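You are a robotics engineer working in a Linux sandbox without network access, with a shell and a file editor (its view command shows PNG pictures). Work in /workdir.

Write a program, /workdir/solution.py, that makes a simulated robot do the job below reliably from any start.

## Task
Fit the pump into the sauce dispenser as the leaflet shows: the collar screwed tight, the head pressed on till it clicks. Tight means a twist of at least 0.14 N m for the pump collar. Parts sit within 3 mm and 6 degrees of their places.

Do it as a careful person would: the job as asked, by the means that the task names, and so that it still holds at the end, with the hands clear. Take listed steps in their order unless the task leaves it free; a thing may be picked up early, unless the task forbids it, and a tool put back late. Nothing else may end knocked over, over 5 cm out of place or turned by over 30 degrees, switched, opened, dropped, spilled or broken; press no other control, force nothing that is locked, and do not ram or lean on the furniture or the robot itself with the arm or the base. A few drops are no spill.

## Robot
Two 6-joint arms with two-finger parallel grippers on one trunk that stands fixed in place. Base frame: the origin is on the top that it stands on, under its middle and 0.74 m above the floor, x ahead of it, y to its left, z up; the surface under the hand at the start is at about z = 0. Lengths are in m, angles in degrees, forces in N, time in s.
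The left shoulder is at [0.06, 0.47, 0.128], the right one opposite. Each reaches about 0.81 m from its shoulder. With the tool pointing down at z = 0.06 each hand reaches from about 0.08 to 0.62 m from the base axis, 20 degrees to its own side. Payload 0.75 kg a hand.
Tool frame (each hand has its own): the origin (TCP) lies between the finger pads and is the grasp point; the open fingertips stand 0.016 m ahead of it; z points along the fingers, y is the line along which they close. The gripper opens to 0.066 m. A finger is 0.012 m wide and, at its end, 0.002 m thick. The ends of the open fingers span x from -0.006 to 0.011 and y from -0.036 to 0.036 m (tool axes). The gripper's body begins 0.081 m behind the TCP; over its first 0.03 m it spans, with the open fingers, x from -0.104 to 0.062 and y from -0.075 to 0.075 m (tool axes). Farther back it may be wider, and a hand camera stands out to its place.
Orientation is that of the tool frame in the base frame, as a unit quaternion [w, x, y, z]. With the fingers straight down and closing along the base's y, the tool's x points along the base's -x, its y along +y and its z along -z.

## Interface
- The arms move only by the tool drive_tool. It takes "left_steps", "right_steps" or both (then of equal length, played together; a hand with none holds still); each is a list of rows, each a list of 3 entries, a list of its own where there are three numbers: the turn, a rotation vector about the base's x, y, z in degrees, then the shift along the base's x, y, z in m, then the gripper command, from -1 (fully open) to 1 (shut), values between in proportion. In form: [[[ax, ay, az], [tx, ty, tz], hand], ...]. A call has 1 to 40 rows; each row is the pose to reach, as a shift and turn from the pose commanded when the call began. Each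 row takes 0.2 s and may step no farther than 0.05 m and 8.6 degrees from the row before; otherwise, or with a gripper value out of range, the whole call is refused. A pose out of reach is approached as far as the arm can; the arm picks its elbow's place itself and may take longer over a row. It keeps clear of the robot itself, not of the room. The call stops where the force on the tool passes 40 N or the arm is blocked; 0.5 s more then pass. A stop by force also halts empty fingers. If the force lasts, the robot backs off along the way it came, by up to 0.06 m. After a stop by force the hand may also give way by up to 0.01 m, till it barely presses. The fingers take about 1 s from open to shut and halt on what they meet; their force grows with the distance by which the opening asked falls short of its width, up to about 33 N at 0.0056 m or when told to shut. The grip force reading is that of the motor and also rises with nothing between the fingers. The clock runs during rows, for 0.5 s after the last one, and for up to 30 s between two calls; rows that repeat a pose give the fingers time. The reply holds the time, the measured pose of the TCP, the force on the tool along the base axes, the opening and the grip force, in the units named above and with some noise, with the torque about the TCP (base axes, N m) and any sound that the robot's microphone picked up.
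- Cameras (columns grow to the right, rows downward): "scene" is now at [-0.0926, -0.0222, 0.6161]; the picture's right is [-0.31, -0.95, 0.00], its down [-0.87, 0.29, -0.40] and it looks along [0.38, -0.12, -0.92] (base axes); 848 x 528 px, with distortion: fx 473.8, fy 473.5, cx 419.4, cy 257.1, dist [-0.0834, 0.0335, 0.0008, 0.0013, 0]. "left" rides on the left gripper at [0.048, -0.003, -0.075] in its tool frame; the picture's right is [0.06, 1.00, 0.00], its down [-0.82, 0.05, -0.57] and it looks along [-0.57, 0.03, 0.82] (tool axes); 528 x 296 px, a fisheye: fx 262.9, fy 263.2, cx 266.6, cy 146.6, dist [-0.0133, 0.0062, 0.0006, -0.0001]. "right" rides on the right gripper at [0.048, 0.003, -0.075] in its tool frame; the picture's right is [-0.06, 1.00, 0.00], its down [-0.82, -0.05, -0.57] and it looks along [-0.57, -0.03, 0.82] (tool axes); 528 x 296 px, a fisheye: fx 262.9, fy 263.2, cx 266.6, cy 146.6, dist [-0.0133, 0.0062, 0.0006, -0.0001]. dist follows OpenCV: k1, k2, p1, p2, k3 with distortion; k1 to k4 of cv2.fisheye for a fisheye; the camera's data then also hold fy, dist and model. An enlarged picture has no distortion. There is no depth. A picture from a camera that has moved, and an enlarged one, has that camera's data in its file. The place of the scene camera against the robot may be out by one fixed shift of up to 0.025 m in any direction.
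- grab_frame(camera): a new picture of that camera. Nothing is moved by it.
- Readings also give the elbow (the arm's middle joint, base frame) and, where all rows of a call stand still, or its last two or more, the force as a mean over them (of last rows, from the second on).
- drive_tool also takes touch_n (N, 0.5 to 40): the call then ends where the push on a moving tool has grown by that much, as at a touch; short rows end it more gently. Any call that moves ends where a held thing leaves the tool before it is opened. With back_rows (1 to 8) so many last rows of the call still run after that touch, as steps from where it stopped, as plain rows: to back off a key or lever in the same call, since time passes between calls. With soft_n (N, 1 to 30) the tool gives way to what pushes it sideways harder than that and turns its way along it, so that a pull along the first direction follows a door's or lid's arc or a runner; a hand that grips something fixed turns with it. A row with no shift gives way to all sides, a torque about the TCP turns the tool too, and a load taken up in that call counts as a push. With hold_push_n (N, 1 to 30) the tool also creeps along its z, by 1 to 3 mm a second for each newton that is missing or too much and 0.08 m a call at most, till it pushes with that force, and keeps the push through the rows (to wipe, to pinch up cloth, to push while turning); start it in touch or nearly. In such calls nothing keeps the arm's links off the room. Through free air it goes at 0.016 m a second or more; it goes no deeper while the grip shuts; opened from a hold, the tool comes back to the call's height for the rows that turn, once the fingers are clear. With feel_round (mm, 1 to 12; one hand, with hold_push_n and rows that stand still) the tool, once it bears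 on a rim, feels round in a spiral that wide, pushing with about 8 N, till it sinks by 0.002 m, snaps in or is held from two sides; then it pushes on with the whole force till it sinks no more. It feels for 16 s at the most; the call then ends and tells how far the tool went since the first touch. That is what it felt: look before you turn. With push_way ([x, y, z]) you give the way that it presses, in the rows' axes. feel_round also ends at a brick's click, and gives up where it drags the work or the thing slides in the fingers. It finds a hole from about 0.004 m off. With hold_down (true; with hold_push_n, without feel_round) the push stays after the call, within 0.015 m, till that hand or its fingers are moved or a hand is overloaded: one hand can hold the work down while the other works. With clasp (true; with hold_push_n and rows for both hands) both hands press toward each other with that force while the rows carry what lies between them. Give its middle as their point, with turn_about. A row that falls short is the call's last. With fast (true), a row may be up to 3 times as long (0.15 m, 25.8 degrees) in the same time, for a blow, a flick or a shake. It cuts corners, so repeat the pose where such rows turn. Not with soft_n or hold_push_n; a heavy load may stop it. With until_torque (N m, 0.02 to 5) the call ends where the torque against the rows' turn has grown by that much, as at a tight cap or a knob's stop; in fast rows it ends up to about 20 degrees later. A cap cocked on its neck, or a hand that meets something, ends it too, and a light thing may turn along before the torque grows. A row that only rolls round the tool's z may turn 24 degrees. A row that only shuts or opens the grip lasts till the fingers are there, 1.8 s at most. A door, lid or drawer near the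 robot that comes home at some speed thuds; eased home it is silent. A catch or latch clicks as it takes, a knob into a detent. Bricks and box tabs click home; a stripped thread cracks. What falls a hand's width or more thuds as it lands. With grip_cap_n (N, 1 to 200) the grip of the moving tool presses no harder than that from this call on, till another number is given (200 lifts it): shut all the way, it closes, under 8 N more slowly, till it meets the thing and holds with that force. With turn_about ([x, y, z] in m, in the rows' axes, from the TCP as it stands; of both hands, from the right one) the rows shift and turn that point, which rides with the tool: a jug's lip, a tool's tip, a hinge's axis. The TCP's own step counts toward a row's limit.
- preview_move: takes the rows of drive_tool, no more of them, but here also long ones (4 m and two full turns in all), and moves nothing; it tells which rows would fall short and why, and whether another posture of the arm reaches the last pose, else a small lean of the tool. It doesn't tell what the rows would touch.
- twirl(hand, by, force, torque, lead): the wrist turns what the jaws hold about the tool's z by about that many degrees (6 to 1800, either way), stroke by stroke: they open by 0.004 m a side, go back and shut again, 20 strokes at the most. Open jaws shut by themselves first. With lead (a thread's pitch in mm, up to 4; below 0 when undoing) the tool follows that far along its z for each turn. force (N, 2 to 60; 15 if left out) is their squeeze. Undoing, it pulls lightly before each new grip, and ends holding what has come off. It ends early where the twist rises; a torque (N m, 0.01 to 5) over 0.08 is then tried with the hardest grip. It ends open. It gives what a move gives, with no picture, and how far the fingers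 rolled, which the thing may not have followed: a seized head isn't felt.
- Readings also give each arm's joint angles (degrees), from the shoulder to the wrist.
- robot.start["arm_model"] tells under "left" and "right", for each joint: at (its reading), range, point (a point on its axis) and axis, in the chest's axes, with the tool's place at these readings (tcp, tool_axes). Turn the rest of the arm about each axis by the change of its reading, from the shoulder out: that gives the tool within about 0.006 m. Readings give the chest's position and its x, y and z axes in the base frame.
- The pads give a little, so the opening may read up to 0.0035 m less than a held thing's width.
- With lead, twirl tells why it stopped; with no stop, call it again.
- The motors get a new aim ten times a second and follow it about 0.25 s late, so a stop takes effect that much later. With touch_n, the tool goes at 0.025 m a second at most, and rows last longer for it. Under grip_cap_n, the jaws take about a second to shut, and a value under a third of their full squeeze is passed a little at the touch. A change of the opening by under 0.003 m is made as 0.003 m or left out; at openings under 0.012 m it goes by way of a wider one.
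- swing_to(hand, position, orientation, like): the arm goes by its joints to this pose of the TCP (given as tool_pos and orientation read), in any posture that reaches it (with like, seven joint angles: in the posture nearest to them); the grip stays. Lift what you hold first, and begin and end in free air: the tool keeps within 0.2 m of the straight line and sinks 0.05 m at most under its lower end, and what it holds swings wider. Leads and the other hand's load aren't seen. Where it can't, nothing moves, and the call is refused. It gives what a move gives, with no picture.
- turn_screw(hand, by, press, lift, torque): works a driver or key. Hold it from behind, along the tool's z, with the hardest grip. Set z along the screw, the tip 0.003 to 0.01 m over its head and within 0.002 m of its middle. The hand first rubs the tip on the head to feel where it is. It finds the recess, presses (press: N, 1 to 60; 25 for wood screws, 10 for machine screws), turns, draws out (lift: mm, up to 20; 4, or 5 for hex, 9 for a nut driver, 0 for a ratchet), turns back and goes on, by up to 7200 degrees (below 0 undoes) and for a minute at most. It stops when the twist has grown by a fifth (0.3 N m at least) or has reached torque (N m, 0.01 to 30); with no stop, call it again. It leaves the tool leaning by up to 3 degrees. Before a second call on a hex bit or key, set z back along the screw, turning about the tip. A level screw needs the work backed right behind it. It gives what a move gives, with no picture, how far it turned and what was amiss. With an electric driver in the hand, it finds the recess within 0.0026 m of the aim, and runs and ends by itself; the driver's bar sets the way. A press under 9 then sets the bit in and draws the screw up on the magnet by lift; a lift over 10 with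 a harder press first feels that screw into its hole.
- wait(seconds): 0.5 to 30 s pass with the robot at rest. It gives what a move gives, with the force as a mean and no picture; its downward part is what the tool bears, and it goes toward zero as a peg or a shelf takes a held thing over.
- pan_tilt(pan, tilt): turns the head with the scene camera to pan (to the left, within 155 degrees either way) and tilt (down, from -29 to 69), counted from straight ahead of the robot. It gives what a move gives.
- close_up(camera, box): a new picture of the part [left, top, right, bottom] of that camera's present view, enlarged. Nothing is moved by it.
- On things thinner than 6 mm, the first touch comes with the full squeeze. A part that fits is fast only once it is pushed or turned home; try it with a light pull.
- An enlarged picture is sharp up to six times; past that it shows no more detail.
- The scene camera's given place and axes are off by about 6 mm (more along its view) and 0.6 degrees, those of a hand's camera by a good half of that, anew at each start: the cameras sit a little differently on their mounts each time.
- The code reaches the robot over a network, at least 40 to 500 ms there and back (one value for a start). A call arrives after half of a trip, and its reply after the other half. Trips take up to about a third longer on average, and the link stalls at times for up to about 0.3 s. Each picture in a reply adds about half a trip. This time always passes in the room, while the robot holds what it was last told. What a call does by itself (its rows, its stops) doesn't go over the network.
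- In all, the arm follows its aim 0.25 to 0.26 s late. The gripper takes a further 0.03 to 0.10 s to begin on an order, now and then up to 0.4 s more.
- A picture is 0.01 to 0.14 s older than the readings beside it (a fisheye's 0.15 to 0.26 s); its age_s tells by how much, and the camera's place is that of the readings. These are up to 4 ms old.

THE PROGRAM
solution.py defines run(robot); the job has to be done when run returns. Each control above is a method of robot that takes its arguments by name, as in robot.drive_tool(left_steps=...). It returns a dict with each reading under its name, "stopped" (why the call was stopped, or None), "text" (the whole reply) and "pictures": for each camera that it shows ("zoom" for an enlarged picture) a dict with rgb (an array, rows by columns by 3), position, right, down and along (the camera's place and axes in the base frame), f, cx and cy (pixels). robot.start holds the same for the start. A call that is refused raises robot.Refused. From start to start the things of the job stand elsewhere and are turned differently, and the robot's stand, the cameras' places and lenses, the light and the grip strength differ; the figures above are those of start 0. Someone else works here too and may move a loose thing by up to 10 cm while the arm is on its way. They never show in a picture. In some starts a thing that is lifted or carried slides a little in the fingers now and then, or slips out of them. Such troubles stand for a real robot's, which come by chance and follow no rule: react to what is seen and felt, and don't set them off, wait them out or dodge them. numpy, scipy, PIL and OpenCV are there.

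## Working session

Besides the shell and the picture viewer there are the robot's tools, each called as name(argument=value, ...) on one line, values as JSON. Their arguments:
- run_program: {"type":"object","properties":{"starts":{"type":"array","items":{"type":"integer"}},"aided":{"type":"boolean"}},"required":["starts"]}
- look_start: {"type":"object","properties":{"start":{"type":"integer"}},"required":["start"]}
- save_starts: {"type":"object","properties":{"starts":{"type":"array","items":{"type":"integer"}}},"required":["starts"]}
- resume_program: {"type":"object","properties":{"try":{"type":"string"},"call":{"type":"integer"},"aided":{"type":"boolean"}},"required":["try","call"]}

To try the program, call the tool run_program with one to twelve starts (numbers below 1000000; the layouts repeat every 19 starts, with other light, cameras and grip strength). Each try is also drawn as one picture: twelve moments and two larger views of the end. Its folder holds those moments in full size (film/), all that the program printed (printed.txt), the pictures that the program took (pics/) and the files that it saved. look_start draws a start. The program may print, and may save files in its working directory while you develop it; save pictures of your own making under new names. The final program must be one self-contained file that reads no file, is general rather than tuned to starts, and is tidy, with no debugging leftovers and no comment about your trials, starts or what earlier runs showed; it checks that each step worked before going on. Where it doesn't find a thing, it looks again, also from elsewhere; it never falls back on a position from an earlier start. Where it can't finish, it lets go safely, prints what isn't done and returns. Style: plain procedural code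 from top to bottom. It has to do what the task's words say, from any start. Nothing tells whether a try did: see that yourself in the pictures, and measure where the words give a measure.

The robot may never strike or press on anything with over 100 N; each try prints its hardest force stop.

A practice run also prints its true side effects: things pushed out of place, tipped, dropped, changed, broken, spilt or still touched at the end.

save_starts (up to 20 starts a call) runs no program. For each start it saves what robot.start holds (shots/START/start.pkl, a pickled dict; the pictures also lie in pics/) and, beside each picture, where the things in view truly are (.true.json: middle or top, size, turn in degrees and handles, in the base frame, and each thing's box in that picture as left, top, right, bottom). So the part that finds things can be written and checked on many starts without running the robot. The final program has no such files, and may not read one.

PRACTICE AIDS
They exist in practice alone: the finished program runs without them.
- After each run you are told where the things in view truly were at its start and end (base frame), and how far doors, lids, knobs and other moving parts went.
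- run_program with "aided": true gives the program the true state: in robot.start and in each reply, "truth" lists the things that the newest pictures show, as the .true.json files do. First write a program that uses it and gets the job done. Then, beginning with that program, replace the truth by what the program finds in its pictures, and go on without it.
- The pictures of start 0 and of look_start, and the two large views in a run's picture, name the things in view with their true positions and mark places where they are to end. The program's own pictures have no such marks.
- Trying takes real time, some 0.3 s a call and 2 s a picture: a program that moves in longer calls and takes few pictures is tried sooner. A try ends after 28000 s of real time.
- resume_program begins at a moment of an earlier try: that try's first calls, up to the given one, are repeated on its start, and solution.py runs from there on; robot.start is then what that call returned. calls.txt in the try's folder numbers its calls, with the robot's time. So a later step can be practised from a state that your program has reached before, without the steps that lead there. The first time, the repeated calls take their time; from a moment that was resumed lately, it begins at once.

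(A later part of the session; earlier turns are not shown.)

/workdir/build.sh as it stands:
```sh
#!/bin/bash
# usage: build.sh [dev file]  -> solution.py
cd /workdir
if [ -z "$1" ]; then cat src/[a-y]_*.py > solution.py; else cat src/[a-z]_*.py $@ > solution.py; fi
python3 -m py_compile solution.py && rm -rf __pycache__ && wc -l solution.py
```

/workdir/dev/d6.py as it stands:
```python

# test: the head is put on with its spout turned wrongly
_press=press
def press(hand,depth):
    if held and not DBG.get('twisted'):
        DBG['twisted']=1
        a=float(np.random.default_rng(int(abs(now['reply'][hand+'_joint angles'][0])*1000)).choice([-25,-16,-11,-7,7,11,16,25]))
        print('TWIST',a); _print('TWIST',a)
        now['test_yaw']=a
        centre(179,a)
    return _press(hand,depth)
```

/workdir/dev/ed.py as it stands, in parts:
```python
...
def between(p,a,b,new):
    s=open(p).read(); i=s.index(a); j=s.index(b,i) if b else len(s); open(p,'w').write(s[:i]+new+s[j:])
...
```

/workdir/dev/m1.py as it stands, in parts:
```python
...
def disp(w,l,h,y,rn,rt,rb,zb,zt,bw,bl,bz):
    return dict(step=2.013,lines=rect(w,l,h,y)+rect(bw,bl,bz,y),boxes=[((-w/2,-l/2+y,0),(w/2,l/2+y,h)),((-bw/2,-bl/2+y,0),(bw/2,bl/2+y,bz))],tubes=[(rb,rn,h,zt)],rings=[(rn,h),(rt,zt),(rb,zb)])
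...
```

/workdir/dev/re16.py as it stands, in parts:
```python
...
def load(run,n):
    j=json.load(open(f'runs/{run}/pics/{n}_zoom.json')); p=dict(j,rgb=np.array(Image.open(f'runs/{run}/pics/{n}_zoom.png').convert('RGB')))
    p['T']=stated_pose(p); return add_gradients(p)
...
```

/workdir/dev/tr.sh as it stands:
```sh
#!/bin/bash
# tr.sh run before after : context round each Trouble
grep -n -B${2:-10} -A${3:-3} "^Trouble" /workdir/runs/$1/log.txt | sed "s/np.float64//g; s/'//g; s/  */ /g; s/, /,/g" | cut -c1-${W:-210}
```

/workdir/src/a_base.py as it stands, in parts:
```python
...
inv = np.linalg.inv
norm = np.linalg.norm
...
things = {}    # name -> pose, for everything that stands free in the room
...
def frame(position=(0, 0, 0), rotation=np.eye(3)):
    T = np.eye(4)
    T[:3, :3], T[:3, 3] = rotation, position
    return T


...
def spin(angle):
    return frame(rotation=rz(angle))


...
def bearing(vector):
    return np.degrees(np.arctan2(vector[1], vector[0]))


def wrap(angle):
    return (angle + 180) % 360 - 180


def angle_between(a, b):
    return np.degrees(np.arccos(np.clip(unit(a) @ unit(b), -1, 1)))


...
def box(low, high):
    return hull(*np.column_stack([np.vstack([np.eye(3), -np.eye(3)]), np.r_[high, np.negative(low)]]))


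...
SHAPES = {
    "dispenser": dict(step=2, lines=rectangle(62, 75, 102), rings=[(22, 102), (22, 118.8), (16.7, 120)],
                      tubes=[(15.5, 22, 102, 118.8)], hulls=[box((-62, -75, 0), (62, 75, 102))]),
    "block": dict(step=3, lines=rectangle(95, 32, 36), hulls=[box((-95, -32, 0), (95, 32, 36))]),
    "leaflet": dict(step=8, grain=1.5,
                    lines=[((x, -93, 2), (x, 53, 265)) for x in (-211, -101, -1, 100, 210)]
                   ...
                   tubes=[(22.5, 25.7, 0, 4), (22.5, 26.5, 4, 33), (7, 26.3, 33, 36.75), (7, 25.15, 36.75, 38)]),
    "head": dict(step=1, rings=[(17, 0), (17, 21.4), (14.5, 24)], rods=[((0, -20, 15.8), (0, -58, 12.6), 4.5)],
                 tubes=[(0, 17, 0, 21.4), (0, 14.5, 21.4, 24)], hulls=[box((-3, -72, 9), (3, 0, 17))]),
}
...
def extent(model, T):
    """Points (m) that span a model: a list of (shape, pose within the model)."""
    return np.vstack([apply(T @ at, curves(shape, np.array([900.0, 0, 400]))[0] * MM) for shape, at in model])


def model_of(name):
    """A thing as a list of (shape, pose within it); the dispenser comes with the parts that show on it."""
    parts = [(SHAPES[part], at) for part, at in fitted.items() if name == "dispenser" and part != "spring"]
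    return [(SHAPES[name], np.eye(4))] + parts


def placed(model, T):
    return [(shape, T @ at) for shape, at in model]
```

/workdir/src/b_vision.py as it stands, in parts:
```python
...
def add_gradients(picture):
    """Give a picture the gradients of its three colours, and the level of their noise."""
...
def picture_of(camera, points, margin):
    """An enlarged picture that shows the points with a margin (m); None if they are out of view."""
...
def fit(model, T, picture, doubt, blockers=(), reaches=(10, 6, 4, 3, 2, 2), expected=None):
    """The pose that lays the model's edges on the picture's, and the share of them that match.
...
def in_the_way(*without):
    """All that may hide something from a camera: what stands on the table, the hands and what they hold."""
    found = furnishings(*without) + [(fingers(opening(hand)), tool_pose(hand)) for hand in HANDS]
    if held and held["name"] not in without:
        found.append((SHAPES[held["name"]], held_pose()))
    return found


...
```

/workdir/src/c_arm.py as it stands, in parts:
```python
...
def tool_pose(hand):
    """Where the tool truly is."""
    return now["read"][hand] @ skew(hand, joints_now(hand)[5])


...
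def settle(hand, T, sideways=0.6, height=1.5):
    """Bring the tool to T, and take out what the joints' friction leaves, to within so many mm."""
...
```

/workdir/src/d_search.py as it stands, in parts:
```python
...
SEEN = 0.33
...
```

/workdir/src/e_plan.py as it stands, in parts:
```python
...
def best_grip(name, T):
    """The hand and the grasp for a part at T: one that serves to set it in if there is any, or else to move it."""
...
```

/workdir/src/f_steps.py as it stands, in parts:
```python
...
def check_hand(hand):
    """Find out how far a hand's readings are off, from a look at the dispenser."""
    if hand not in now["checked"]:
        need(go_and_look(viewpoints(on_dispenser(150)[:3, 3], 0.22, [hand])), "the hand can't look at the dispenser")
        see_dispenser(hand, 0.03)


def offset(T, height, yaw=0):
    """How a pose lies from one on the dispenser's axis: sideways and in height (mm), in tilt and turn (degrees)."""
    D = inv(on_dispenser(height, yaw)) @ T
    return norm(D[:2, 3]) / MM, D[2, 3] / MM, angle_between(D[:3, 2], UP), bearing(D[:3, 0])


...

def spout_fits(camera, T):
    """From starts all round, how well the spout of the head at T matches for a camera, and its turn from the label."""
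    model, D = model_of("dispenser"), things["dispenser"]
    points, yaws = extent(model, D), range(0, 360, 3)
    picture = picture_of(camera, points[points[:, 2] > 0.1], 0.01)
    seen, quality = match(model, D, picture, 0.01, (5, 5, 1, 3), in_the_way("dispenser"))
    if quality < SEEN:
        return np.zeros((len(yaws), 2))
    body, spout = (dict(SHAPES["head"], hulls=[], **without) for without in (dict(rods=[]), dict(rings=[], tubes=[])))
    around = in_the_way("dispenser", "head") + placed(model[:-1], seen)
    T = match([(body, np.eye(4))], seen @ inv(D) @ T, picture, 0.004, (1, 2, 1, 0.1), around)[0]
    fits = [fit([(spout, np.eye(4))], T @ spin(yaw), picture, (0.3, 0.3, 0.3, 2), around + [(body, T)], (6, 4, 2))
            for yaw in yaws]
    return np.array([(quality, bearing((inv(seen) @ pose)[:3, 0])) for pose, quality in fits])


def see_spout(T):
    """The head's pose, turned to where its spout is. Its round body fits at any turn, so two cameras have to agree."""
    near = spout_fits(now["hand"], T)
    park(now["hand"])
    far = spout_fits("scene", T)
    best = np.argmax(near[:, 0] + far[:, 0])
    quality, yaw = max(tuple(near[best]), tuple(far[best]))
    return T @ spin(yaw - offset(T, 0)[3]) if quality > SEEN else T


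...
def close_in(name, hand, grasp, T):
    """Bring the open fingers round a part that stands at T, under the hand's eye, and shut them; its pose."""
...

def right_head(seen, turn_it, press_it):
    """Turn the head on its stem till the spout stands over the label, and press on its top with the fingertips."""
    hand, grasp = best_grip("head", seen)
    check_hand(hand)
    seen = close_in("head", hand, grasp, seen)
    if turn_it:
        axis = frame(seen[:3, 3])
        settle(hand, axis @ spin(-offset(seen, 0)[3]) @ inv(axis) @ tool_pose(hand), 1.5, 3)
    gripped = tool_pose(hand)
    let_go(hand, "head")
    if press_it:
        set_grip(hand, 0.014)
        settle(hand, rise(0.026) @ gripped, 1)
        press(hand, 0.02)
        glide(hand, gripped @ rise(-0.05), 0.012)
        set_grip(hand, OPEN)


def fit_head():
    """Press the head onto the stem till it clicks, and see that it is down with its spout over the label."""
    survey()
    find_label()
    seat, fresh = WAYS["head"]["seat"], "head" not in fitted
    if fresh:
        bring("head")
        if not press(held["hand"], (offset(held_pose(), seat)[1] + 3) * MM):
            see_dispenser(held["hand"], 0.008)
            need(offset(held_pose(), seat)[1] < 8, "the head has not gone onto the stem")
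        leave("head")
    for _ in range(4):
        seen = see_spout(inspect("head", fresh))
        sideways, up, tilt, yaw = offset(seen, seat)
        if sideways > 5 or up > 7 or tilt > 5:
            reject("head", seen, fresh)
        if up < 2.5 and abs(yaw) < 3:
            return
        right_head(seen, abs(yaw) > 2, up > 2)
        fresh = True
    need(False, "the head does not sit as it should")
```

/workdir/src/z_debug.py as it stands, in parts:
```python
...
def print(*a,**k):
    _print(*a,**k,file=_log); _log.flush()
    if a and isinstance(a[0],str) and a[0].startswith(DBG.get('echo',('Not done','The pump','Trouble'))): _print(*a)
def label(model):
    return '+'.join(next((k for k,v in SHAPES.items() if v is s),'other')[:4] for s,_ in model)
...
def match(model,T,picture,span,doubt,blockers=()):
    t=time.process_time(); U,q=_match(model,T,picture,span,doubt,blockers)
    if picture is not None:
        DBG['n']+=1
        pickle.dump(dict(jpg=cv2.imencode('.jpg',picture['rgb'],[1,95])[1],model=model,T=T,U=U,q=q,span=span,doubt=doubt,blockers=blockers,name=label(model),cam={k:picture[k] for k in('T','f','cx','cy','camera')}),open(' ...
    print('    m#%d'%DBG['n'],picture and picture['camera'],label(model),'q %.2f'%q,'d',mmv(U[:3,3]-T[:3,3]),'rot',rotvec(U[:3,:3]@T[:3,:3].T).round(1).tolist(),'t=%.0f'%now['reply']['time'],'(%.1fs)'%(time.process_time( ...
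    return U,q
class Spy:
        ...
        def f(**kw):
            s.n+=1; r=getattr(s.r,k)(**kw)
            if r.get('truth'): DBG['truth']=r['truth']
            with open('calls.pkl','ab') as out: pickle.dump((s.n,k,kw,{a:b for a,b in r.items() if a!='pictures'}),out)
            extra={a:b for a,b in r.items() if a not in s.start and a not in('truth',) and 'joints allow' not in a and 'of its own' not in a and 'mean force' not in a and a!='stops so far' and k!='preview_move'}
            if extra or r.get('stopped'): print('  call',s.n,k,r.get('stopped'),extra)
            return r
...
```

```bash
cd /workdir && W=200 dev/tr.sh 051_start13 20 2
```

```text
29- m#18 right barr q 0.60 d [-0.2,-0.0,0.0] rot [0.0,0.1,-0.0] t=68 (0.5s)
30- m#19 right disp q 0.77 d [0.9,-0.3,0.0] rot [-0.1,-0.2,-0.2] t=68 (0.3s)
31- m#20 right disp q 0.77 d [0.9,-0.3,0.0] rot [-0.1,-0.2,-0.2] t=68 (0.7s)
32- < see_dispenser [right,0.005] rel [1.6,0.6,83.5] tilt [-0.3 0. ] yaw 134.8 skew [0.7,4.6,-1.5] [ 1.2 -0.9 -1.7] p [391.1,-62.7,200.5] F [2.6,2.9,2.9] tw 0.022 w 30.6/33 q6 14 TRUTH [[0.395,-0.06,0
33- m#21 right barr q 0.60 d [-0.0,-0.0,0.0] rot [-0.0,0.0,0.0] t=72 (0.6s)
34- m#22 right disp q 0.76 d [-0.0,0.6,0.1] rot [0.2,-0.0,-0.1] t=72 (0.3s)
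35- m#23 right disp q 0.76 d [0.0,0.6,0.1] rot [0.2,-0.1,-0.1] t=72 (0.8s)
36- < see_dispenser [right,0.005] rel [0.1,-0.9,84.7] tilt [-0.1 0.2] yaw 135.2 skew [0.6,4.5,-1.4] [ 1.2 -0.8 -1.9] p [391.9,-61.4,201.7] F [-5.6,-9.3,-2.9] tw -0.069 w 30.6/33 q6 14 TRUTH [[0.396,-0
37- m#24 right barr q 0.60 d [-0.0,0.1,-0.0] rot [0.0,0.0,0.0] t=81 (0.5s)
38- m#25 right disp q 0.76 d [-0.0,-0.1,-0.2] rot [-0.0,0.1,0.0] t=81 (0.3s)
39- m#26 right disp q 0.76 d [-0.1,-0.1,-0.2] rot [-0.1,0.1,0.0] t=81 (0.7s)
40- < see_dispenser [right,0.005] rel [0.6,0.9,83.8] tilt [0.2 0.1] yaw 134.7 skew [0.7,4.7,-1.7] [ 1.2 -0.9 -1.9] p [390.9,-63.1,200.8] F [10.5,13.8,3.2] tw -0.051 w 30.6/33 q6 14 TRUTH [[0.395,-0.06
41- m#27 right barr q 0.59 d [-0.1,-0.0,0.0] rot [-0.0,0.0,-0.0] t=90 (0.5s)
42- m#28 right disp q 0.76 d [-0.2,-0.1,0.3] rot [-0.0,0.1,0.1] t=90 (0.3s)
43- m#29 right disp q 0.76 d [-0.2,-0.1,0.3] rot [-0.0,0.1,0.1] t=90 (0.7s)
44- < see_dispenser [right,0.005] rel [1.0,2.0,82.7] tilt [-0.2 -0.5] yaw 135.0 skew [0.9,4.8,-1.5] [ 1.3 -0.9 -1.8] p [391.4,-63.0,199.7] F [2.1,1.1,-5.6] tw 0.046 w 30.6/33 q6 14 TRUTH [[0.396,-0.06
45- m#30 right barr q 0.59 d [0.0,0.0,0.0] rot [0.0,-0.0,-0.0] t=99 (0.5s)
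46- m#31 right disp q 0.77 d [0.4,-0.2,0.1] rot [-0.0,-0.2,-0.1] t=99 (0.3s)
47- m#32 right disp q 0.77 d [0.4,-0.2,0.1] rot [-0.0,-0.2,-0.1] t=99 (0.9s)
48- < see_dispenser [right,0.005] rel [2.5,0.3,80.1] tilt [-0.4 -0.1] yaw 135.4 skew [0.8,4.6,-1.3] [ 1.1 -0.9 -1.8] p [390.1,-62.3,197.1] F [3.6,4.0,1.8] tw 0.059 w 30.6/32 q6 13 TRUTH [[0.394,-0.06,
49:Trouble: the part cant be centred.
50-> back_off [] call 69 t=99 real=230
51-> fit_part [barrel] call 70 t=103 real=237
```

```bash
cd /workdir && cat > dev/re22.py <<'E'
import pickle,glob,sys,re,numpy as np
exec(''.join(open(f).read() for f in sorted(glob.glob('src/[a-y]_*.py'))))
body,spout=(dict(SHAPES["head"],hulls=[],**w) for w in (dict(rods=[]),dict(rings=[],tubes=[])))
I=np.eye(4); res=[]
for d in sorted(glob.glob('runs/051_*')):
    s=open(d+'/log.txt').read()
    for m in re.finditer(r"m#(\d+) \w+ disp.*\n.*m#(\d+) \w+ other.*\n.*spout_fits.*?\(\[[\d.]+, (-?[\d.]+)\].*\n(?:(?!.*m#).*\n)*.*m#(\d+) scene disp.*\n.*m#(\d+) scene other.*\n.*spout_fits.*?\(\[[\d.]+, (-?[\d.]+)\].*\n.*see_spout.*?\], (-?[\d.]+), \d+, \[.*?\], (-?[\d.]+), \d+, \[",s):
        true=wrap(float(m[7])-float(m[8])); row=[]
        for a,b,y in ((m[1],m[2],m[3]),(m[4],m[5],m[6])):
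            o,h=(pickle.load(open(d+'/ov_%03d.pkl'%int(n),'rb')) for n in(a,b)); p=add_gradients(dict(o['cam'],rgb=cv2.imdecode(o['jpg'],1)))
            T0=h['T']; rel=inv(o['U'])@T0; model=o['model'][:-1]
            seen,q=match(model,o['T'],p,0.01,(5,5,1,3),list(o['blockers'])+[(body,o['T']@rel)])
            around=list(o['blockers'])+placed(model,seen)
            T=match([(body,I)],seen@rel,p,0.004,(1,2,1,0.1),around)[0]
            T=T@spin(float(y)-bearing((inv(seen)@T)[:3,0]))
            U=max((fit([(spout,I)],T@spin(k),p,(0.3,0.3,0.3,2),around+[(body,T)],(6,4,2)) for k in(-3,0,3)),key=lambda f:f[1])[0]
            V=fit(model_of('head'),U,p,(2,2,1,4),around,(4,3,2))[0]
            Wp=fit([(spout,I)],U,p,(2,2,0.3,4),around+[(body,T)],(4,3,2))[0]
            row+=[float(y)-true]+[bearing((inv(seen)@X)[:3,0])-true for X in(U,V,Wp)]+[q]
        res.append(row); print(d[9:].ljust(12),'%5.0f'%true,np.round(row,1))
print('rms',np.sqrt((np.array(res)**2).mean(0)).round(2))
r=np.array(res); print('mean of both',[np.sqrt((((r[:,k]+r[:,k+5])/2)**2).mean()).round(2) for k in range(4)],'min q',r[:,4].min(),r[:,9].min())
E
python3 dev/re22.py
```

```text
rms nan/workdir/dev/re22.py:21: RuntimeWarning: Mean of empty slice.
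  print('rms',np.sqrt((np.array(res)**2).mean(0)).round(2))
numpy/_core/_methods.py:144: RuntimeWarning: invalid value encountered in scalar divide
  ret = ret.dtype.type(ret / rcount)
Traceback (most recent call last):
  File "/workdir/dev/re22.py", line 22, in <module>
    r=np.array(res); print('mean of both',[np.sqrt((((r[:,k]+r[:,k+5])/2)**2).mean()).round(2) for k in range(4)],'min q',r[:,4].min(),r[:,9].min())
                                                      ~^^^^^
IndexError: too many indices for array: array is 1-dimensional, but 2 were indexed
```

```bash
cd /workdir && grep -m1 -B3 -A5 "< spout_fits" runs/051_start13/log.txt | cut -c1-230
```

```text
  < see_part ['right', 'head'] ('rel [0.5, -0.2, 164.1] tilt [-0.6 -0.1] yaw -3.2', [[0.388, -0.033, 0.177], -164.0, 1, [0.164, 0.189]])
    m#187 right disp+barr+plun+coll+head q 0.59 d [-0.1, -0.2, -0.2] rot [-0.0, 0.0, 0.0] t=767 (1.2s)
    m#188 right othe q 0.76 d [0.1, 0.0, 0.3] rot [0.1, -0.0, -0.0] t=767 (0.2s)
  < spout_fits ['right'] ([0.64, 6.85], [0.27, -10.9])
    m#189 scene disp+barr+plun+coll+head q 0.60 d [0.4, 0.2, -1.5] rot [-0.9, 0.5, 0.2] t=780 (1.2s)
    m#190 scene othe q 0.73 d [0.5, -0.3, 0.5] rot [-0.5, -0.6, 0.0] t=780 (0.2s)
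  < spout_fits ['scene'] ([0.92, 3.42], [0.15, 171.23])
  < see_spout [] ('rel [0.5, -0.2, 164.1] tilt [-0.6 -0.1] yaw 3.4', [[0.388, -0.033, 0.177], -164.0, 1, [0.164, 0.189]], [[0.396, -0.06, 0.06], -170.0, 0, [0.0, 0.12]])
> right_head [] call 433 t=780 real=1751
```

```bash
cd /workdir && sed -i 's/ other\.\*/ othe.*/g' dev/re22.py && python3 dev/re22.py
```

```text
start1          27 [-1.  -1.3 -1.3 -1.2  0.5  1.1  1.   1.1  1.   0.6]
start1           1 [-0.8 -0.3 -0.4 -0.2  0.5  0.2  0.   0.2  0.1  0.6]
start12        -22 [-1.8 -1.5 -2.  -1.4  0.6 -0.1 -0.1 -0.1 -0.2  0.7]
start12          0 [-0.  -0.  -0.   0.   0.7 -0.8 -0.9 -0.9 -1.   0.7]
start13          6 [ 0.8  1.4  1.4  1.   0.6 -2.6 -2.4 -2.8 -2.5  0.7]
start13          3 [-2.9 -0.8 -0.8 -0.8  0.6 -3.  -3.1 -3.3 -3.   0.7]
start141         4 [1.9 1.5 1.6 1.4 0.5 2.9 3.  2.7 3.1 0.7]
start141        -1 [1.  1.  1.  1.1 0.6 3.4 3.2 3.  3.3 0.7]
start18        -10 [-0.4 -0.4 -0.4 -0.4  0.7 -0.8 -0.8 -0.8 -0.8  0.7]
start18         -1 [ 0.7  0.2  0.2  0.4  0.6 -0.3 -0.3 -0.3 -0.3  0.7]
start300017     -7 [ 0.4 -0.  -0.  -0.   0.7  1.7  2.   2.1  2.   0.7]
start300017     -2 [ 1.8 -0.2 -0.2 -0.2  0.6  1.5  1.7  1.9  1.7  0.7]
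start4          -9 [0.7 0.7 0.7 0.6 0.6 1.6 1.7 1.9 1.7 0.6]
start4           0 [-0.  -1.  -1.  -1.1  0.6  1.6  1.7  1.7  1.7  0.6]
start9          23 [1.5 1.4 1.4 1.4 0.5 1.  1.1 1.1 1.  0.7]
start9           0 [-0.   0.   0.1 -0.   0.6  1.   0.8  0.9  0.8  0.7]
rms [1.27 0.91 0.98 0.87 0.6  1.78 1.8  1.84 1.81 0.67]
mean of both [np.float64(1.35), np.float64(1.11), np.float64(1.13), np.float64(1.11)] min q 0.4565735824341361 0.5982130010628417
```

```bash
cd /workdir && python3 - <<'E'
s=open('dev/re22.py').read()
s=s[:s.index("            U=max(")]+"""            cases.append((p,T,seen,around,true))
"""
s=s.replace("res=[]","cases=[]")+"""
for z1,z2,r in [(15.8,12.6,4.5),(15.8,13.6,4.5),(15.8,14.6,4.5),(16.3,14.6,4.5),(15.3,14.6,4.5),(15.8,15.6,4.5),(16.5,13.6,4.5),(15,13.6,4.5),(15.8,14.6,4.3),(15.8,14.6,4.7),(17,15.6,4.5)]:
    sp=dict(step=1,rods=[((0,-20,z1),(0,-58,z2),r)]); out=[]
    for p,T,seen,around,true in cases:
        U,q=max((fit([(sp,I)],T@spin(k),p,(0.3,0.3,0.3,2),around+[(body,T)],(6,4,2)) for k in(-3,0,3)),key=lambda f:f[1])
        out.append((bearing((inv(seen)@U)[:3,0])-true,q))
    o=np.array(out); print(z1,z2,r,'hand rms %.2f q %.2f | scene rms %.2f q %.2f | diff rms %.2f'%(np.sqrt((o[::2,0]**2).mean()),o[::2,1].mean(),np.sqrt((o[1::2,0]**2).mean()),o[1::2,1].mean(),np.sqrt(((o[::2,0]-o[1::2,0])**2).mean())))
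"""
open('dev/re23.py','w').write(s)
E
python3 dev/re23.py
```

```text
15.8 12.6 4.5 hand rms 0.91 q 0.71 | scene rms 1.80 q 0.86 | diff rms 1.80
15.8 13.6 4.5 hand rms 0.62 q 0.74 | scene rms 1.00 q 0.85 | diff rms 0.96
15.8 14.6 4.5 hand rms 0.42 q 0.74 | scene rms 0.49 q 0.77 | diff rms 0.40
16.3 14.6 4.5 hand rms 0.41 q 0.78 | scene rms 0.47 q 0.86 | diff rms 0.33
15.3 14.6 4.5 hand rms 0.44 q 0.69 | scene rms 0.66 q 0.63 | diff rms 0.59
15.8 15.6 4.5 hand rms 0.42 q 0.72 | scene rms 0.39 q 0.66 | diff rms 0.27
16.5 13.6 4.5 hand rms 0.65 q 0.76 | scene rms 1.27 q 0.85 | diff rms 1.22
15 13.6 4.5 hand rms 0.75 q 0.65 | scene rms 1.25 q 0.64 | diff rms 1.28
15.8 14.6 4.3 hand rms 0.58 q 0.50 | scene rms 1.22 q 0.54 | diff rms 1.32
15.8 14.6 4.7 hand rms 0.51 q 0.57 | scene rms 0.62 q 0.56 | diff rms 0.49
17 15.6 4.5 hand rms 0.41 q 0.79 | scene rms 0.42 q 0.86 | diff rms 0.31
```

```bash
cd /workdir && sed -i 's/^for z1,z2,r in .*/for z1,z2,r in [(16.5,15,4.5),(16.7,15.2,4.5),(17,15.2,4.5),(17,16,4.5),(17.4,15.6,4.5),(17.4,16.4,4.5),(16.7,15.2,4.45),(17,15.6,4.45),(17,15.6,4.55)]:/' dev/re23.py && python3 dev/re23.py
cat > dev/re24.py <<'E'
import pickle,glob,numpy as np,collections
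exec(''.join(open(f).read() for f in sorted(glob.glob('src/[a-y]_*.py'))))
cases=[]
for d in sorted(glob.glob('runs/049_*')):
    for f in sorted(glob.glob(d+'/ov_*.pkl'))[-32:]:
        o=pickle.load(open(f,'rb'))
        if o['name']=='head' and o['q']>0.4: cases.append((o,add_gradients(dict(o['cam'],rgb=cv2.imdecode(o['jpg'],1)))))
for z1,z2 in((15.8,12.6),(16.3,14.6),(16.7,15.2),(17,15.6),(17.4,16.4)):
    m=[(dict(SHAPES['head'],rods=[((0,-20,z1),(0,-58,z2),4.5)]),np.eye(4))]; out=collections.defaultdict(list)
    for o,p in cases:
        U,q=fit(m,o['U'],p,o['doubt'],o['blockers'],(8,6,4,3,2,2),o['T']); out[p['camera']=='scene'].append((q,norm(U[:3,3]-o['U'][:3,3])*1e3,angle_between(U[:3,2],o['U'][:3,2])))
    print(z1,z2,{k:(len(v),np.mean(v,0).round(3).tolist()) for k,v in out.items()})
E
python3 dev/re24.py
```

```text
16.5 15 4.5 hand rms 0.39 q 0.79 | scene rms 0.36 q 0.86 | diff rms 0.18
16.7 15.2 4.5 hand rms 0.42 q 0.79 | scene rms 0.36 q 0.86 | diff rms 0.24
17 15.2 4.5 hand rms 0.41 q 0.79 | scene rms 0.38 q 0.85 | diff rms 0.20
17 16 4.5 hand rms 0.52 q 0.79 | scene rms 0.65 q 0.86 | diff rms 0.65
17.4 15.6 4.5 hand rms 0.42 q 0.77 | scene rms 0.43 q 0.80 | diff rms 0.28
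17.4 16.4 4.5 hand rms 0.53 q 0.77 | scene rms 0.80 q 0.85 | diff rms 0.79
16.7 15.2 4.45 hand rms 0.41 q 0.75 | scene rms 0.35 q 0.83 | diff rms 0.21
17 15.6 4.45 hand rms 0.44 q 0.77 | scene rms 0.45 q 0.83 | diff rms 0.42
17 15.6 4.55 hand rms 0.43 q 0.75 | scene rms 0.42 q 0.83 | diff rms 0.27
15.8 12.6 {True: (13, [0.777, 0.034, 0.007]), False: (108, [0.671, 0.007, 0.01])}
16.3 14.6 {True: (13, [0.77, 0.054, 0.017]), False: (108, [0.693, 0.029, 0.038])}
16.7 15.2 {True: (13, [0.772, 0.068, 0.011]), False: (108, [0.692, 0.044, 0.053])}
17 15.6 {True: (13, [0.772, 0.066, 0.011]), False: (108, [0.679, 0.055, 0.058])}
17.4 16.4 {True: (13, [0.765, 0.066, 0.015]), False: (108, [0.655, 0.064, 0.071])}
```

```bash
cd /workdir && python3 - <<'E'
from dev.ed import *
sub(A,"rods=[((0, -20, 15.8), (0, -58, 12.6), 4.5)]","rods=[((0, -20, 16.5), (0, -58, 15), 4.5)]")
sub(A,"hulls=[box((-3, -72, 9), (3, 0, 17))]","hulls=[box((-3, -72, 12), (3, 0, 18))]")
between(F,"def spout_fits(camera, T):","def see_spout(T):",'''def spout_fits(camera, T):
    """From starts all round, how well the spout of the head at T matches for a camera, and its turn from the label."""
    body, spout = (dict(SHAPES["head"], hulls=[], **without) for without in (dict(rods=[]), dict(rings=[], tubes=[])))
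    model, expected, yaws = model_of("dispenser"), things["dispenser"], range(0, 360, 3)
    points, headless, around = extent(model, expected), model[:-1], in_the_way("dispenser", "head")
    picture = picture_of(camera, points[points[:, 2] > 0.1], 0.01)
    seen, quality = match(headless, expected, picture, 0.01, (5, 5, 1, 3), around + [(body, T)])
    if quality < SEEN:
        return np.zeros((len(yaws), 2))
    around += placed(headless, seen)
    T, _ = match([(body, np.eye(4))], seen @ inv(expected) @ T, picture, 0.004, (1, 2, 1, 0.1), around)
    fits = [fit([(spout, np.eye(4))], T @ spin(yaw), picture, (0.3, 0.3, 0.3, 2), around + [(body, T)], (6, 4, 2))
            for yaw in yaws]
    return np.array([(quality, bearing((inv(seen) @ pose)[:3, 0])) for pose, quality in fits])


''')
sub(F,'''def right_head(seen, turn_it, press_it):
    """Turn the head on its stem till the spout stands over the label, and press on its top with the fingertips."""
    hand, grasp = best_grip("head", seen)
    check_hand(hand)
    seen = close_in("head", hand, grasp, seen)
    if turn_it:
        axis = frame(seen[:3, 3])
        settle(hand, axis @ spin(-offset(seen, 0)[3]) @ inv(axis) @ tool_pose(hand), 1.5, 3)
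''','''def right_head(seen, angle, press_it):
    """Turn the head on its stem by an angle and, if asked, press on its top with the fingertips."""
    hand, grasp = best_grip("head", seen)
    check_hand(hand)
    axis = frame(close_in("head", hand, grasp, seen)[:3, 3])
    settle(hand, axis @ spin(angle) @ inv(axis) @ tool_pose(hand), 1.5, 3)
''')
sub(F,"right_head(seen, abs(yaw) > 2, up > 2)","right_head(seen, -yaw, up > 2)")
E
sed -i 's/choice(\[-25,-16,-11,-7,7,11,16,25\])/choice([-16,-11,-6,-4,4,6,11,16])/' dev/d6.py; ./build.sh dev/d6.py; awk 'length>120' src/[a-y]_*.py
```

```text
1723 solution.py
```

run_program(starts=[160,146,162,174,155,157,158,167], aided=true)

```text
start 160: the program ran to its end; ended at 696 s after 502 calls; force stops 0; side effects: none; picture: runs/052_start160/film.png
truly, at the start (base frame, m): sauce dispenser middle [0.355, 0.019, 0.06], turned 6.0 degrees; pump barrel middle [0.378, 0.216, 0.056], turned 52.0 degrees; pump spring middle [0.189, 0.153, 0.046], turned -80.0 degrees; pump plunger middle [0.199, 0.094, 0.055], turned -80.0 degrees; pump collar middle [0.236, -0.172, 0.019], turned -11.0 degrees; pump head middle [0.512, -0.186, 0.012], turned 76.0 degrees; pump parts block middle [0.189, 0.153, 0.018], turned -80.0 degrees; pump leaflet middle [0.556, 0.186, 0.133], turned -95.0 degrees
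truly, at the end (base frame, m): sauce dispenser middle [0.355, 0.019, 0.06], turned 6.0 degrees; pump barrel middle [0.355, 0.019, 0.084], turned 50.0 degrees; pump spring middle [0.354, 0.019, 0.096], turned -106.0 degrees; pump plunger middle [0.355, 0.019, 0.145], turned -85.0 degrees; pump collar middle [0.355, 0.019, 0.125], turned -6.0 degrees; pump head middle [0.358, -0.008, 0.177], turned 6.0 degrees
Trouble: the collar is not where it was.
TWIST 16.0
The pump is fitted: the collar is tight and the head has clicked on.

start 146: the program ran to its end; ended at 683 s after 415 calls; force stops 0; side effects: none; picture: runs/052_start146/film.png
truly, at the start (base frame, m): sauce dispenser middle [0.396, -0.06, 0.06], turned -170.0 degrees; pump barrel middle [0.223, -0.021, 0.056], turned -135.0 degrees; pump spring middle [0.347, 0.191, 0.046], turned -68.0 degrees; pump plunger middle [0.369, 0.136, 0.055], turned -68.0 degrees; pump collar middle [0.533, -0.12, 0.019], turned 170.0 degrees; pump head middle [0.245, -0.405, 0.012], turned -56.0 degrees; pump parts block middle [0.347, 0.191, 0.018], turned -68.0 degrees; pump leaflet middle [0.577, 0.265, 0.133], turned -91.0 degrees
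truly, at the end (base frame, m): sauce dispenser middle [0.396, -0.06, 0.06], turned -170.0 degrees; pump barrel middle [0.396, -0.06, 0.084], turned -169.0 degrees; pump spring middle [0.397, -0.058, 0.096], turned -118.0 degrees; pump plunger middle [0.397, -0.06, 0.145], turned -85.0 degrees; pump collar middle [0.396, -0.06, 0.125], turned 131.0 degrees; pump head middle [0.392, -0.032, 0.176], turned -170.0 degrees; pump leaflet middle [0.577, 0.265, 0.133], turned -91.0 degrees; pump parts block middle [0.345, 0.193, 0.018], turned -68.0 degrees
TWIST -11.0
The pump is fitted: the collar is tight and the head has clicked on.

start 162: the program ran to its end; ended at 575 s after 384 calls; force stops 0; side effects: none; picture: runs/052_start162/film.png
truly, at the start (base frame, m): sauce dispenser middle [0.227, -0.015, 0.06], turned 89.0 degrees; pump barrel middle [0.099, 0.305, 0.056], turned -109.0 degrees; pump spring middle [0.145, 0.204, 0.046], turned -73.0 degrees; pump plunger middle [0.163, 0.146, 0.055], turned -73.0 degrees; pump collar middle [0.433, -0.099, 0.019], turned 45.0 degrees; pump head middle [0.152, -0.208, 0.012], turned -10.0 degrees; pump leaflet middle [0.395, 0.337, 0.133], turned -99.0 degrees; pump parts block middle [0.145, 0.204, 0.018], turned -73.0 degrees
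truly, at the end (base frame, m): sauce dispenser middle [0.227, -0.015, 0.06], turned 89.0 degrees; pump barrel middle [0.227, -0.016, 0.084], turned -111.0 degrees; pump spring middle [0.228, -0.017, 0.096], turned -34.0 degrees; pump plunger middle [0.227, -0.016, 0.145], turned -42.0 degrees; pump collar middle [0.227, -0.015, 0.125], turned 75.0 degrees; pump head middle [0.255, -0.016, 0.177], turned 88.0 degrees; pump leaflet middle [0.395, 0.337, 0.133], turned -99.0 degrees
TWIST -4.0
The pump is fitted: the collar is tight and the head has clicked on.

start 174: the program ran to its end; ended at 647 s after 431 calls; force stops 0; side effects: none; picture: runs/052_start174/film.png
truly, at the start (base frame, m): sauce dispenser middle [0.2, -0.08, 0.06], turned 157.0 degrees; pump barrel middle [0.296, 0.26, 0.056], turned 175.0 degrees; pump spring middle [0.309, 0.144, 0.046], turned -66.0 degrees; pump plunger middle [0.333, 0.089, 0.055], turned -66.0 degrees; pump collar middle [0.345, -0.256, 0.019], turned 42.0 degrees; pump head middle [0.356, -0.386, 0.012], turned -18.0 degrees; pump parts block middle [0.309, 0.144, 0.018], turned -66.0 degrees; pump leaflet middle [0.529, 0.182, 0.133], turned -97.0 degrees
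truly, at the end (base frame, m): sauce dispenser middle [0.2, -0.08, 0.06], turned 157.0 degrees; pump barrel middle [0.201, -0.08, 0.084], turned 137.0 degrees; pump spring middle [0.201, -0.081, 0.096], turned -64.0 degrees; pump plunger middle [0.201, -0.08, 0.145], turned -73.0 degrees; pump collar middle [0.2, -0.08, 0.125], turned 24.0 degrees; pump head middle [0.211, -0.054, 0.177], turned 157.0 degrees
TWIST 4.0
The pump is fitted: the collar is tight and the head has clicked on.

start 155: the program ran to its end; ended at 604 s after 409 calls; force stops 0; side effects: none; picture: runs/052_start155/film.png
truly, at the start (base frame, m): sauce dispenser middle [0.2, -0.08, 0.06], turned 157.0 degrees; pump barrel middle [0.296, 0.26, 0.056], turned 175.0 degrees; pump spring middle [0.309, 0.144, 0.046], turned -66.0 degrees; pump plunger middle [0.333, 0.089, 0.055], turned -66.0 degrees; pump collar middle [0.345, -0.256, 0.019], turned 42.0 degrees; pump head middle [0.356, -0.386, 0.012], turned -18.0 degrees; pump parts block middle [0.309, 0.144, 0.018], turned -66.0 degrees; pump leaflet middle [0.529, 0.182, 0.133], turned -97.0 degrees
truly, at the end (base frame, m): sauce dispenser middle [0.2, -0.08, 0.06], turned 157.0 degrees; pump barrel middle [0.2, -0.08, 0.084], turned 156.0 degrees; pump spring middle [0.199, -0.079, 0.096], turned -69.0 degrees; pump plunger middle [0.2, -0.08, 0.145], turned -82.0 degrees; pump collar middle [0.2, -0.08, 0.125], turned 22.0 degrees; pump head middle [0.211, -0.055, 0.176], turned 157.0 degrees
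TWIST 16.0
The pump is fitted: the collar is tight and the head has clicked on.

start 157: the program ran to its end; ended at 675 s after 427 calls; force stops 0; side effects: none; picture: runs/052_start157/film.png
truly, at the start (base frame, m): sauce dispenser middle [0.224, -0.083, 0.06], turned 137.0 degrees; pump barrel middle [-0.096, 0.036, 0.056], turned 48.0 degrees; pump spring middle [0.11, 0.141, 0.046], turned -103.0 degrees; pump plunger middle [0.097, 0.082, 0.055], turned -103.0 degrees; pump collar middle [0.045, -0.269, 0.019], turned -178.0 degrees; pump head middle [-0.078, -0.105, 0.012], turned -152.0 degrees; pump leaflet middle [0.379, 0.275, 0.133], turned -96.0 degrees
truly, at the end (base frame, m): sauce dispenser middle [0.224, -0.083, 0.06], turned 137.0 degrees; pump spring middle [0.225, -0.084, 0.096], turned -124.0 degrees; pump plunger middle [0.224, -0.083, 0.145], turned -148.0 degrees; pump collar middle [0.224, -0.083, 0.125], turned 143.0 degrees; pump head middle [0.243, -0.063, 0.177], turned 137.0 degrees; pump leaflet middle [0.379, 0.275, 0.133], turned -96.0 degrees
TWIST 16.0
The pump is fitted: the collar is tight and the head has clicked on.

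start 158: the program ran to its end; ended at 597 s after 364 calls; force stops 0; side effects: none; picture: runs/052_start158/film.png
truly, at the start (base frame, m): sauce dispenser middle [0.147, -0.078, 0.06], turned 164.0 degrees; pump barrel middle [0.151, 0.108, 0.056], turned 114.0 degrees; pump spring middle [0.074, 0.164, 0.046], turned -91.0 degrees; pump plunger middle [0.073, 0.104, 0.055], turned -91.0 degrees; pump collar middle [0.236, -0.221, 0.019], turned 71.0 degrees; pump head middle [0.03, -0.247, 0.012], turned -139.0 degrees; pump leaflet middle [0.387, 0.207, 0.133], turned -89.0 degrees; pump parts block middle [0.074, 0.164, 0.018], turned -91.0 degrees
truly, at the end (base frame, m): sauce dispenser middle [0.147, -0.078, 0.06], turned 164.0 degrees; pump barrel middle [0.146, -0.078, 0.084], turned 115.0 degrees; pump spring middle [0.146, -0.079, 0.096], turned -96.0 degrees; pump plunger middle [0.146, -0.078, 0.145], turned -90.0 degrees; pump collar middle [0.147, -0.078, 0.125], turned 33.0 degrees; pump head middle [0.154, -0.052, 0.177], turned 163.0 degrees; pump leaflet middle [0.387, 0.207, 0.133], turned -89.0 degrees
TWIST 6.0
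The pump is fitted: the collar is tight and the head has clicked on.

start 167: the program ran to its end; ended at 681 s after 428 calls; force stops 0; side effects: none; picture: runs/052_start167/film.png
truly, at the start (base frame, m): sauce dispenser middle [0.237, -0.032, 0.06], turned -92.0 degrees; pump barrel middle [0.214, 0.145, 0.056], turned -131.0 degrees; pump spring middle [0.304, 0.164, 0.046], turned -98.0 degrees; pump plunger middle [0.295, 0.105, 0.055], turned -98.0 degrees; pump collar middle [0.393, -0.116, 0.019], turned -155.0 degrees; pump head middle [0.382, -0.299, 0.012], turned -126.0 degrees; pump parts block middle [0.304, 0.164, 0.018], turned -98.0 degrees; pump leaflet middle [0.488, 0.195, 0.133], turned -93.0 degrees
truly, at the end (base frame, m): sauce dispenser middle [0.237, -0.032, 0.06], turned -92.0 degrees; pump barrel middle [0.237, -0.032, 0.084], turned -153.0 degrees; pump spring middle [0.237, -0.034, 0.096], turned -101.0 degrees; pump plunger middle [0.237, -0.032, 0.145], turned -116.0 degrees; pump collar middle [0.237, -0.032, 0.125], turned 178.0 degrees; pump head middle [0.21, -0.031, 0.178], turned -92.0 degrees; pump leaflet middle [0.488, 0.195, 0.133], turned -93.0 degrees
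TWIST -6.0
The pump is fitted: the collar is tight and the head has clicked on.
```

```bash
cd /workdir; for r in runs/052_*; do echo -n "${r#runs/052_} "; grep "TWIST\|< see_spout" $r/log.txt | sed "s/np.float64//g; s/'//g; s/  */ /g; s/, /,/g" | sed -E 's/rel \[[^]]*\] tilt \[[^]]*\]//; s/\[\[[-0-9.,]*\],(-?[0-9.]+),[0-9]+,\[[0-9.,]*\]\]/true \1/g' | tr '\n' ' ' | sed 's/< see_spout \[\]/=>/g' | cut -c1-200; echo; done | grep .; python3 -m dev.re2 052; python3 dev/re21.py 052 | head -1; grep "^> [fs][ic]" runs/052_start160/log.txt | cut -c1-80; grep "< roll" runs/052_start160/log.txt | sed -E "s/.*\['[a-z]+', ([0-9.]+)\].* tw (-?[0-9.]+) w [0-9.]+\/([0-9]+).*/\1:\2(\3)/" | tr '\n' ' '; grep "see_part \['[a-z]*', 'collar'" runs/052_start160/log.txt | sed -E "s/.*rel \[[^,]*,[^,]*, ([0-9.]+)\].*\[(0\.1[0-9]+), 0\.1[0-9]+\]\]\)/\1(\2)/" | tr '\n' ' '
```

```text
start146 TWIST -11.0  => ( yaw -9.2,true -179.0,true -170.0)  => ( yaw 0.4,true -170.0,true -170.0) 
start155 TWIST 16.0  => ( yaw 16.9,true 174.0,true 157.0)  => ( yaw 0.1,true 157.0,true 157.0) 
start157 TWIST 16.0  => ( yaw 16.0,true 153.0,true 137.0)  => ( yaw -0.2,true 137.0,true 137.0) 
start158 TWIST 6.0  => ( yaw 6.0,true 170.0,true 164.0)  => ( yaw -0.3,true 163.0,true 164.0) 
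start160 TWIST 16.0  => ( yaw 14.9,true 21.0,true 6.0)  => ( yaw 0.2,true 6.0,true 6.0) 
start162 TWIST -4.0  => ( yaw -4.1,true 85.0,true 89.0)  => ( yaw -0.2,true 88.0,true 89.0) 
start167 TWIST -6.0  => ( yaw -5.8,true -98.0,true -92.0)  => ( yaw -0.5,true -92.0,true -92.0) 
start174 TWIST 4.0  => ( yaw 4.7,true 162.0,true 157.0)  => ( yaw 0.2,true 157.0,true 157.0) 
052_start146 ba:-1.7 sp:-1.0 pl:0.6 co:0.7 | snaps 1 | trouble 0 | ['end real=2207 calls 415 t 682.2']
052_start155 ba:1.1 sp:-2.6 pl:-1.7 co:0.8 | snaps 1 | trouble 0 | ['end real=2106 calls 409 t 603.5']
052_start157 ba:-1.6 sp:-2.6 pl:-1.2 co:-2.6 | snaps 1 | trouble 0 | ['end real=2197 calls 427 t 675.0']
052_start158 ba:0.2 sp:1.1 pl:-0.2 co:-0.1 | snaps 1 | trouble 0 | ['end real=1996 calls 364 t 597.1']
052_start160 ba:-0.9 sp:-3.9 pl:1.0 co:-0.6 | snaps 1 | trouble 1 | ['end real=2388 calls 502 t 696.1']
052_start162 ba:-0.3 sp:-1.1 pl:-0.7 co:1.4 | snaps 1 | trouble 0 | ['end real=2076 calls 384 t 574.7']
052_start167 ba:0.7 sp:0.0 pl:-2.0 co:-0.1 | snaps 1 | trouble 0 | ['end real=2236 calls 428 t 680.5']
052_start174 ba:-1.6 sp:0.9 pl:-2.9 co:-0.2 | snaps 1 | trouble 0 | ['end real=2138 calls 431 t 646.3']
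35 strokes; lag behind the thread (mm) percentiles [-7.3 -5.3 -4.2 -2.1 -1.2 -0.5 -0.1]
> fit_part ['barrel'] call 7 t=8 real=22
> sink ['barrel', 165] call 45 t=48 real=171
> fit_part ['spring'] call 59 t=66 real=254
> sink ['spring', 75] call 99 t=112 real=406
> fit_part ['plunger'] call 111 t=128 real=476
> sink ['plunger', 105] call 153 t=175 real=633
> fit_part ['collar'] call 163 t=188 real=700
> fit_part ['collar'] call 176 t=207 real=755
> sink ['collar', 165] call 245 t=286 real=1058
> screw_collar [] call 254 t=298 real=1120
> fit_head [] call 396 t=547 real=2005
> find_label [] call 402 t=554 real=2019
3:0.016(0) 3:0.010(0) 3:0.010(0) 3:-0.012(0) 3:-0.012(0) 3:0.044(0) 3:0.030(0) 3:0.025(0) 1.5:0.080(10) 1.5:0.077(10) 1.5:0.101(10) 1.5:0.084(10) 1.5:0.051(10) 1.5:0.049(10) 1.5:0.103(15) 1.5:0.085(16) 1.5:0.092(15) 1.5:0.078(16) 1.5:0.101(16) 1.5:0.106(16) 1.5:0.065(20) 1.5:0.108(20) 1.5:0.142(20) 1.5:0.138(19) 1.5:0.160(20) 1.5:0.172(20) 3:0.019(0) 3:0.004(0) 1.5:0.163(10) 1.5:0.199(10) 1.5:0.230(10) 1.5:0.240(9) 1.5:0.263(10) 1.5:0.285(9) 114.4(0.115) 113.1(0.115) 112.3(0.114) 111.4(0.113) 111.6(0.111) 110.4(0.11) 108.9(0.109) 107.7(0.108) 106.3(0.106) 106.2(0.106) 105.4(0.106) 105.3(0.106) 
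```

```bash
cd /workdir && rm -rf bak/src_7 && cp -r src bak/src_7 && ./build.sh && cp solution.py bak/solution_053.py && awk 'length>120' solution.py | wc -l; grep -n "open(\|pickle\|truth\|DBG\|TWIST'\|print(" solution.py; python3 - <<'E'
import ast
t=ast.parse(open('/workdir/solution.py').read())
defs=[n.name for n in t.body if isinstance(n,ast.FunctionDef)]
consts=[x.id for n in t.body if isinstance(n,ast.Assign) for tt in n.targets for x in ast.walk(tt) if isinstance(x,ast.Name)]
used={n.id for n in ast.walk(t) if isinstance(n,ast.Name) and isinstance(n.ctx,ast.Load)}
print('unused',[d for d in defs+consts if d not in used],'dups',{d for d in defs if defs.count(d)>1})
E
```

```text
1629 solution.py
0
1596:            print(f"Trouble: {trouble}.")
1627:        print("Not done: " + ", ".join(left_over) + ".")
1629:        print("The pump is fitted: the collar is tight and the head has clicked on.")
unused ['run'] dups set()
```

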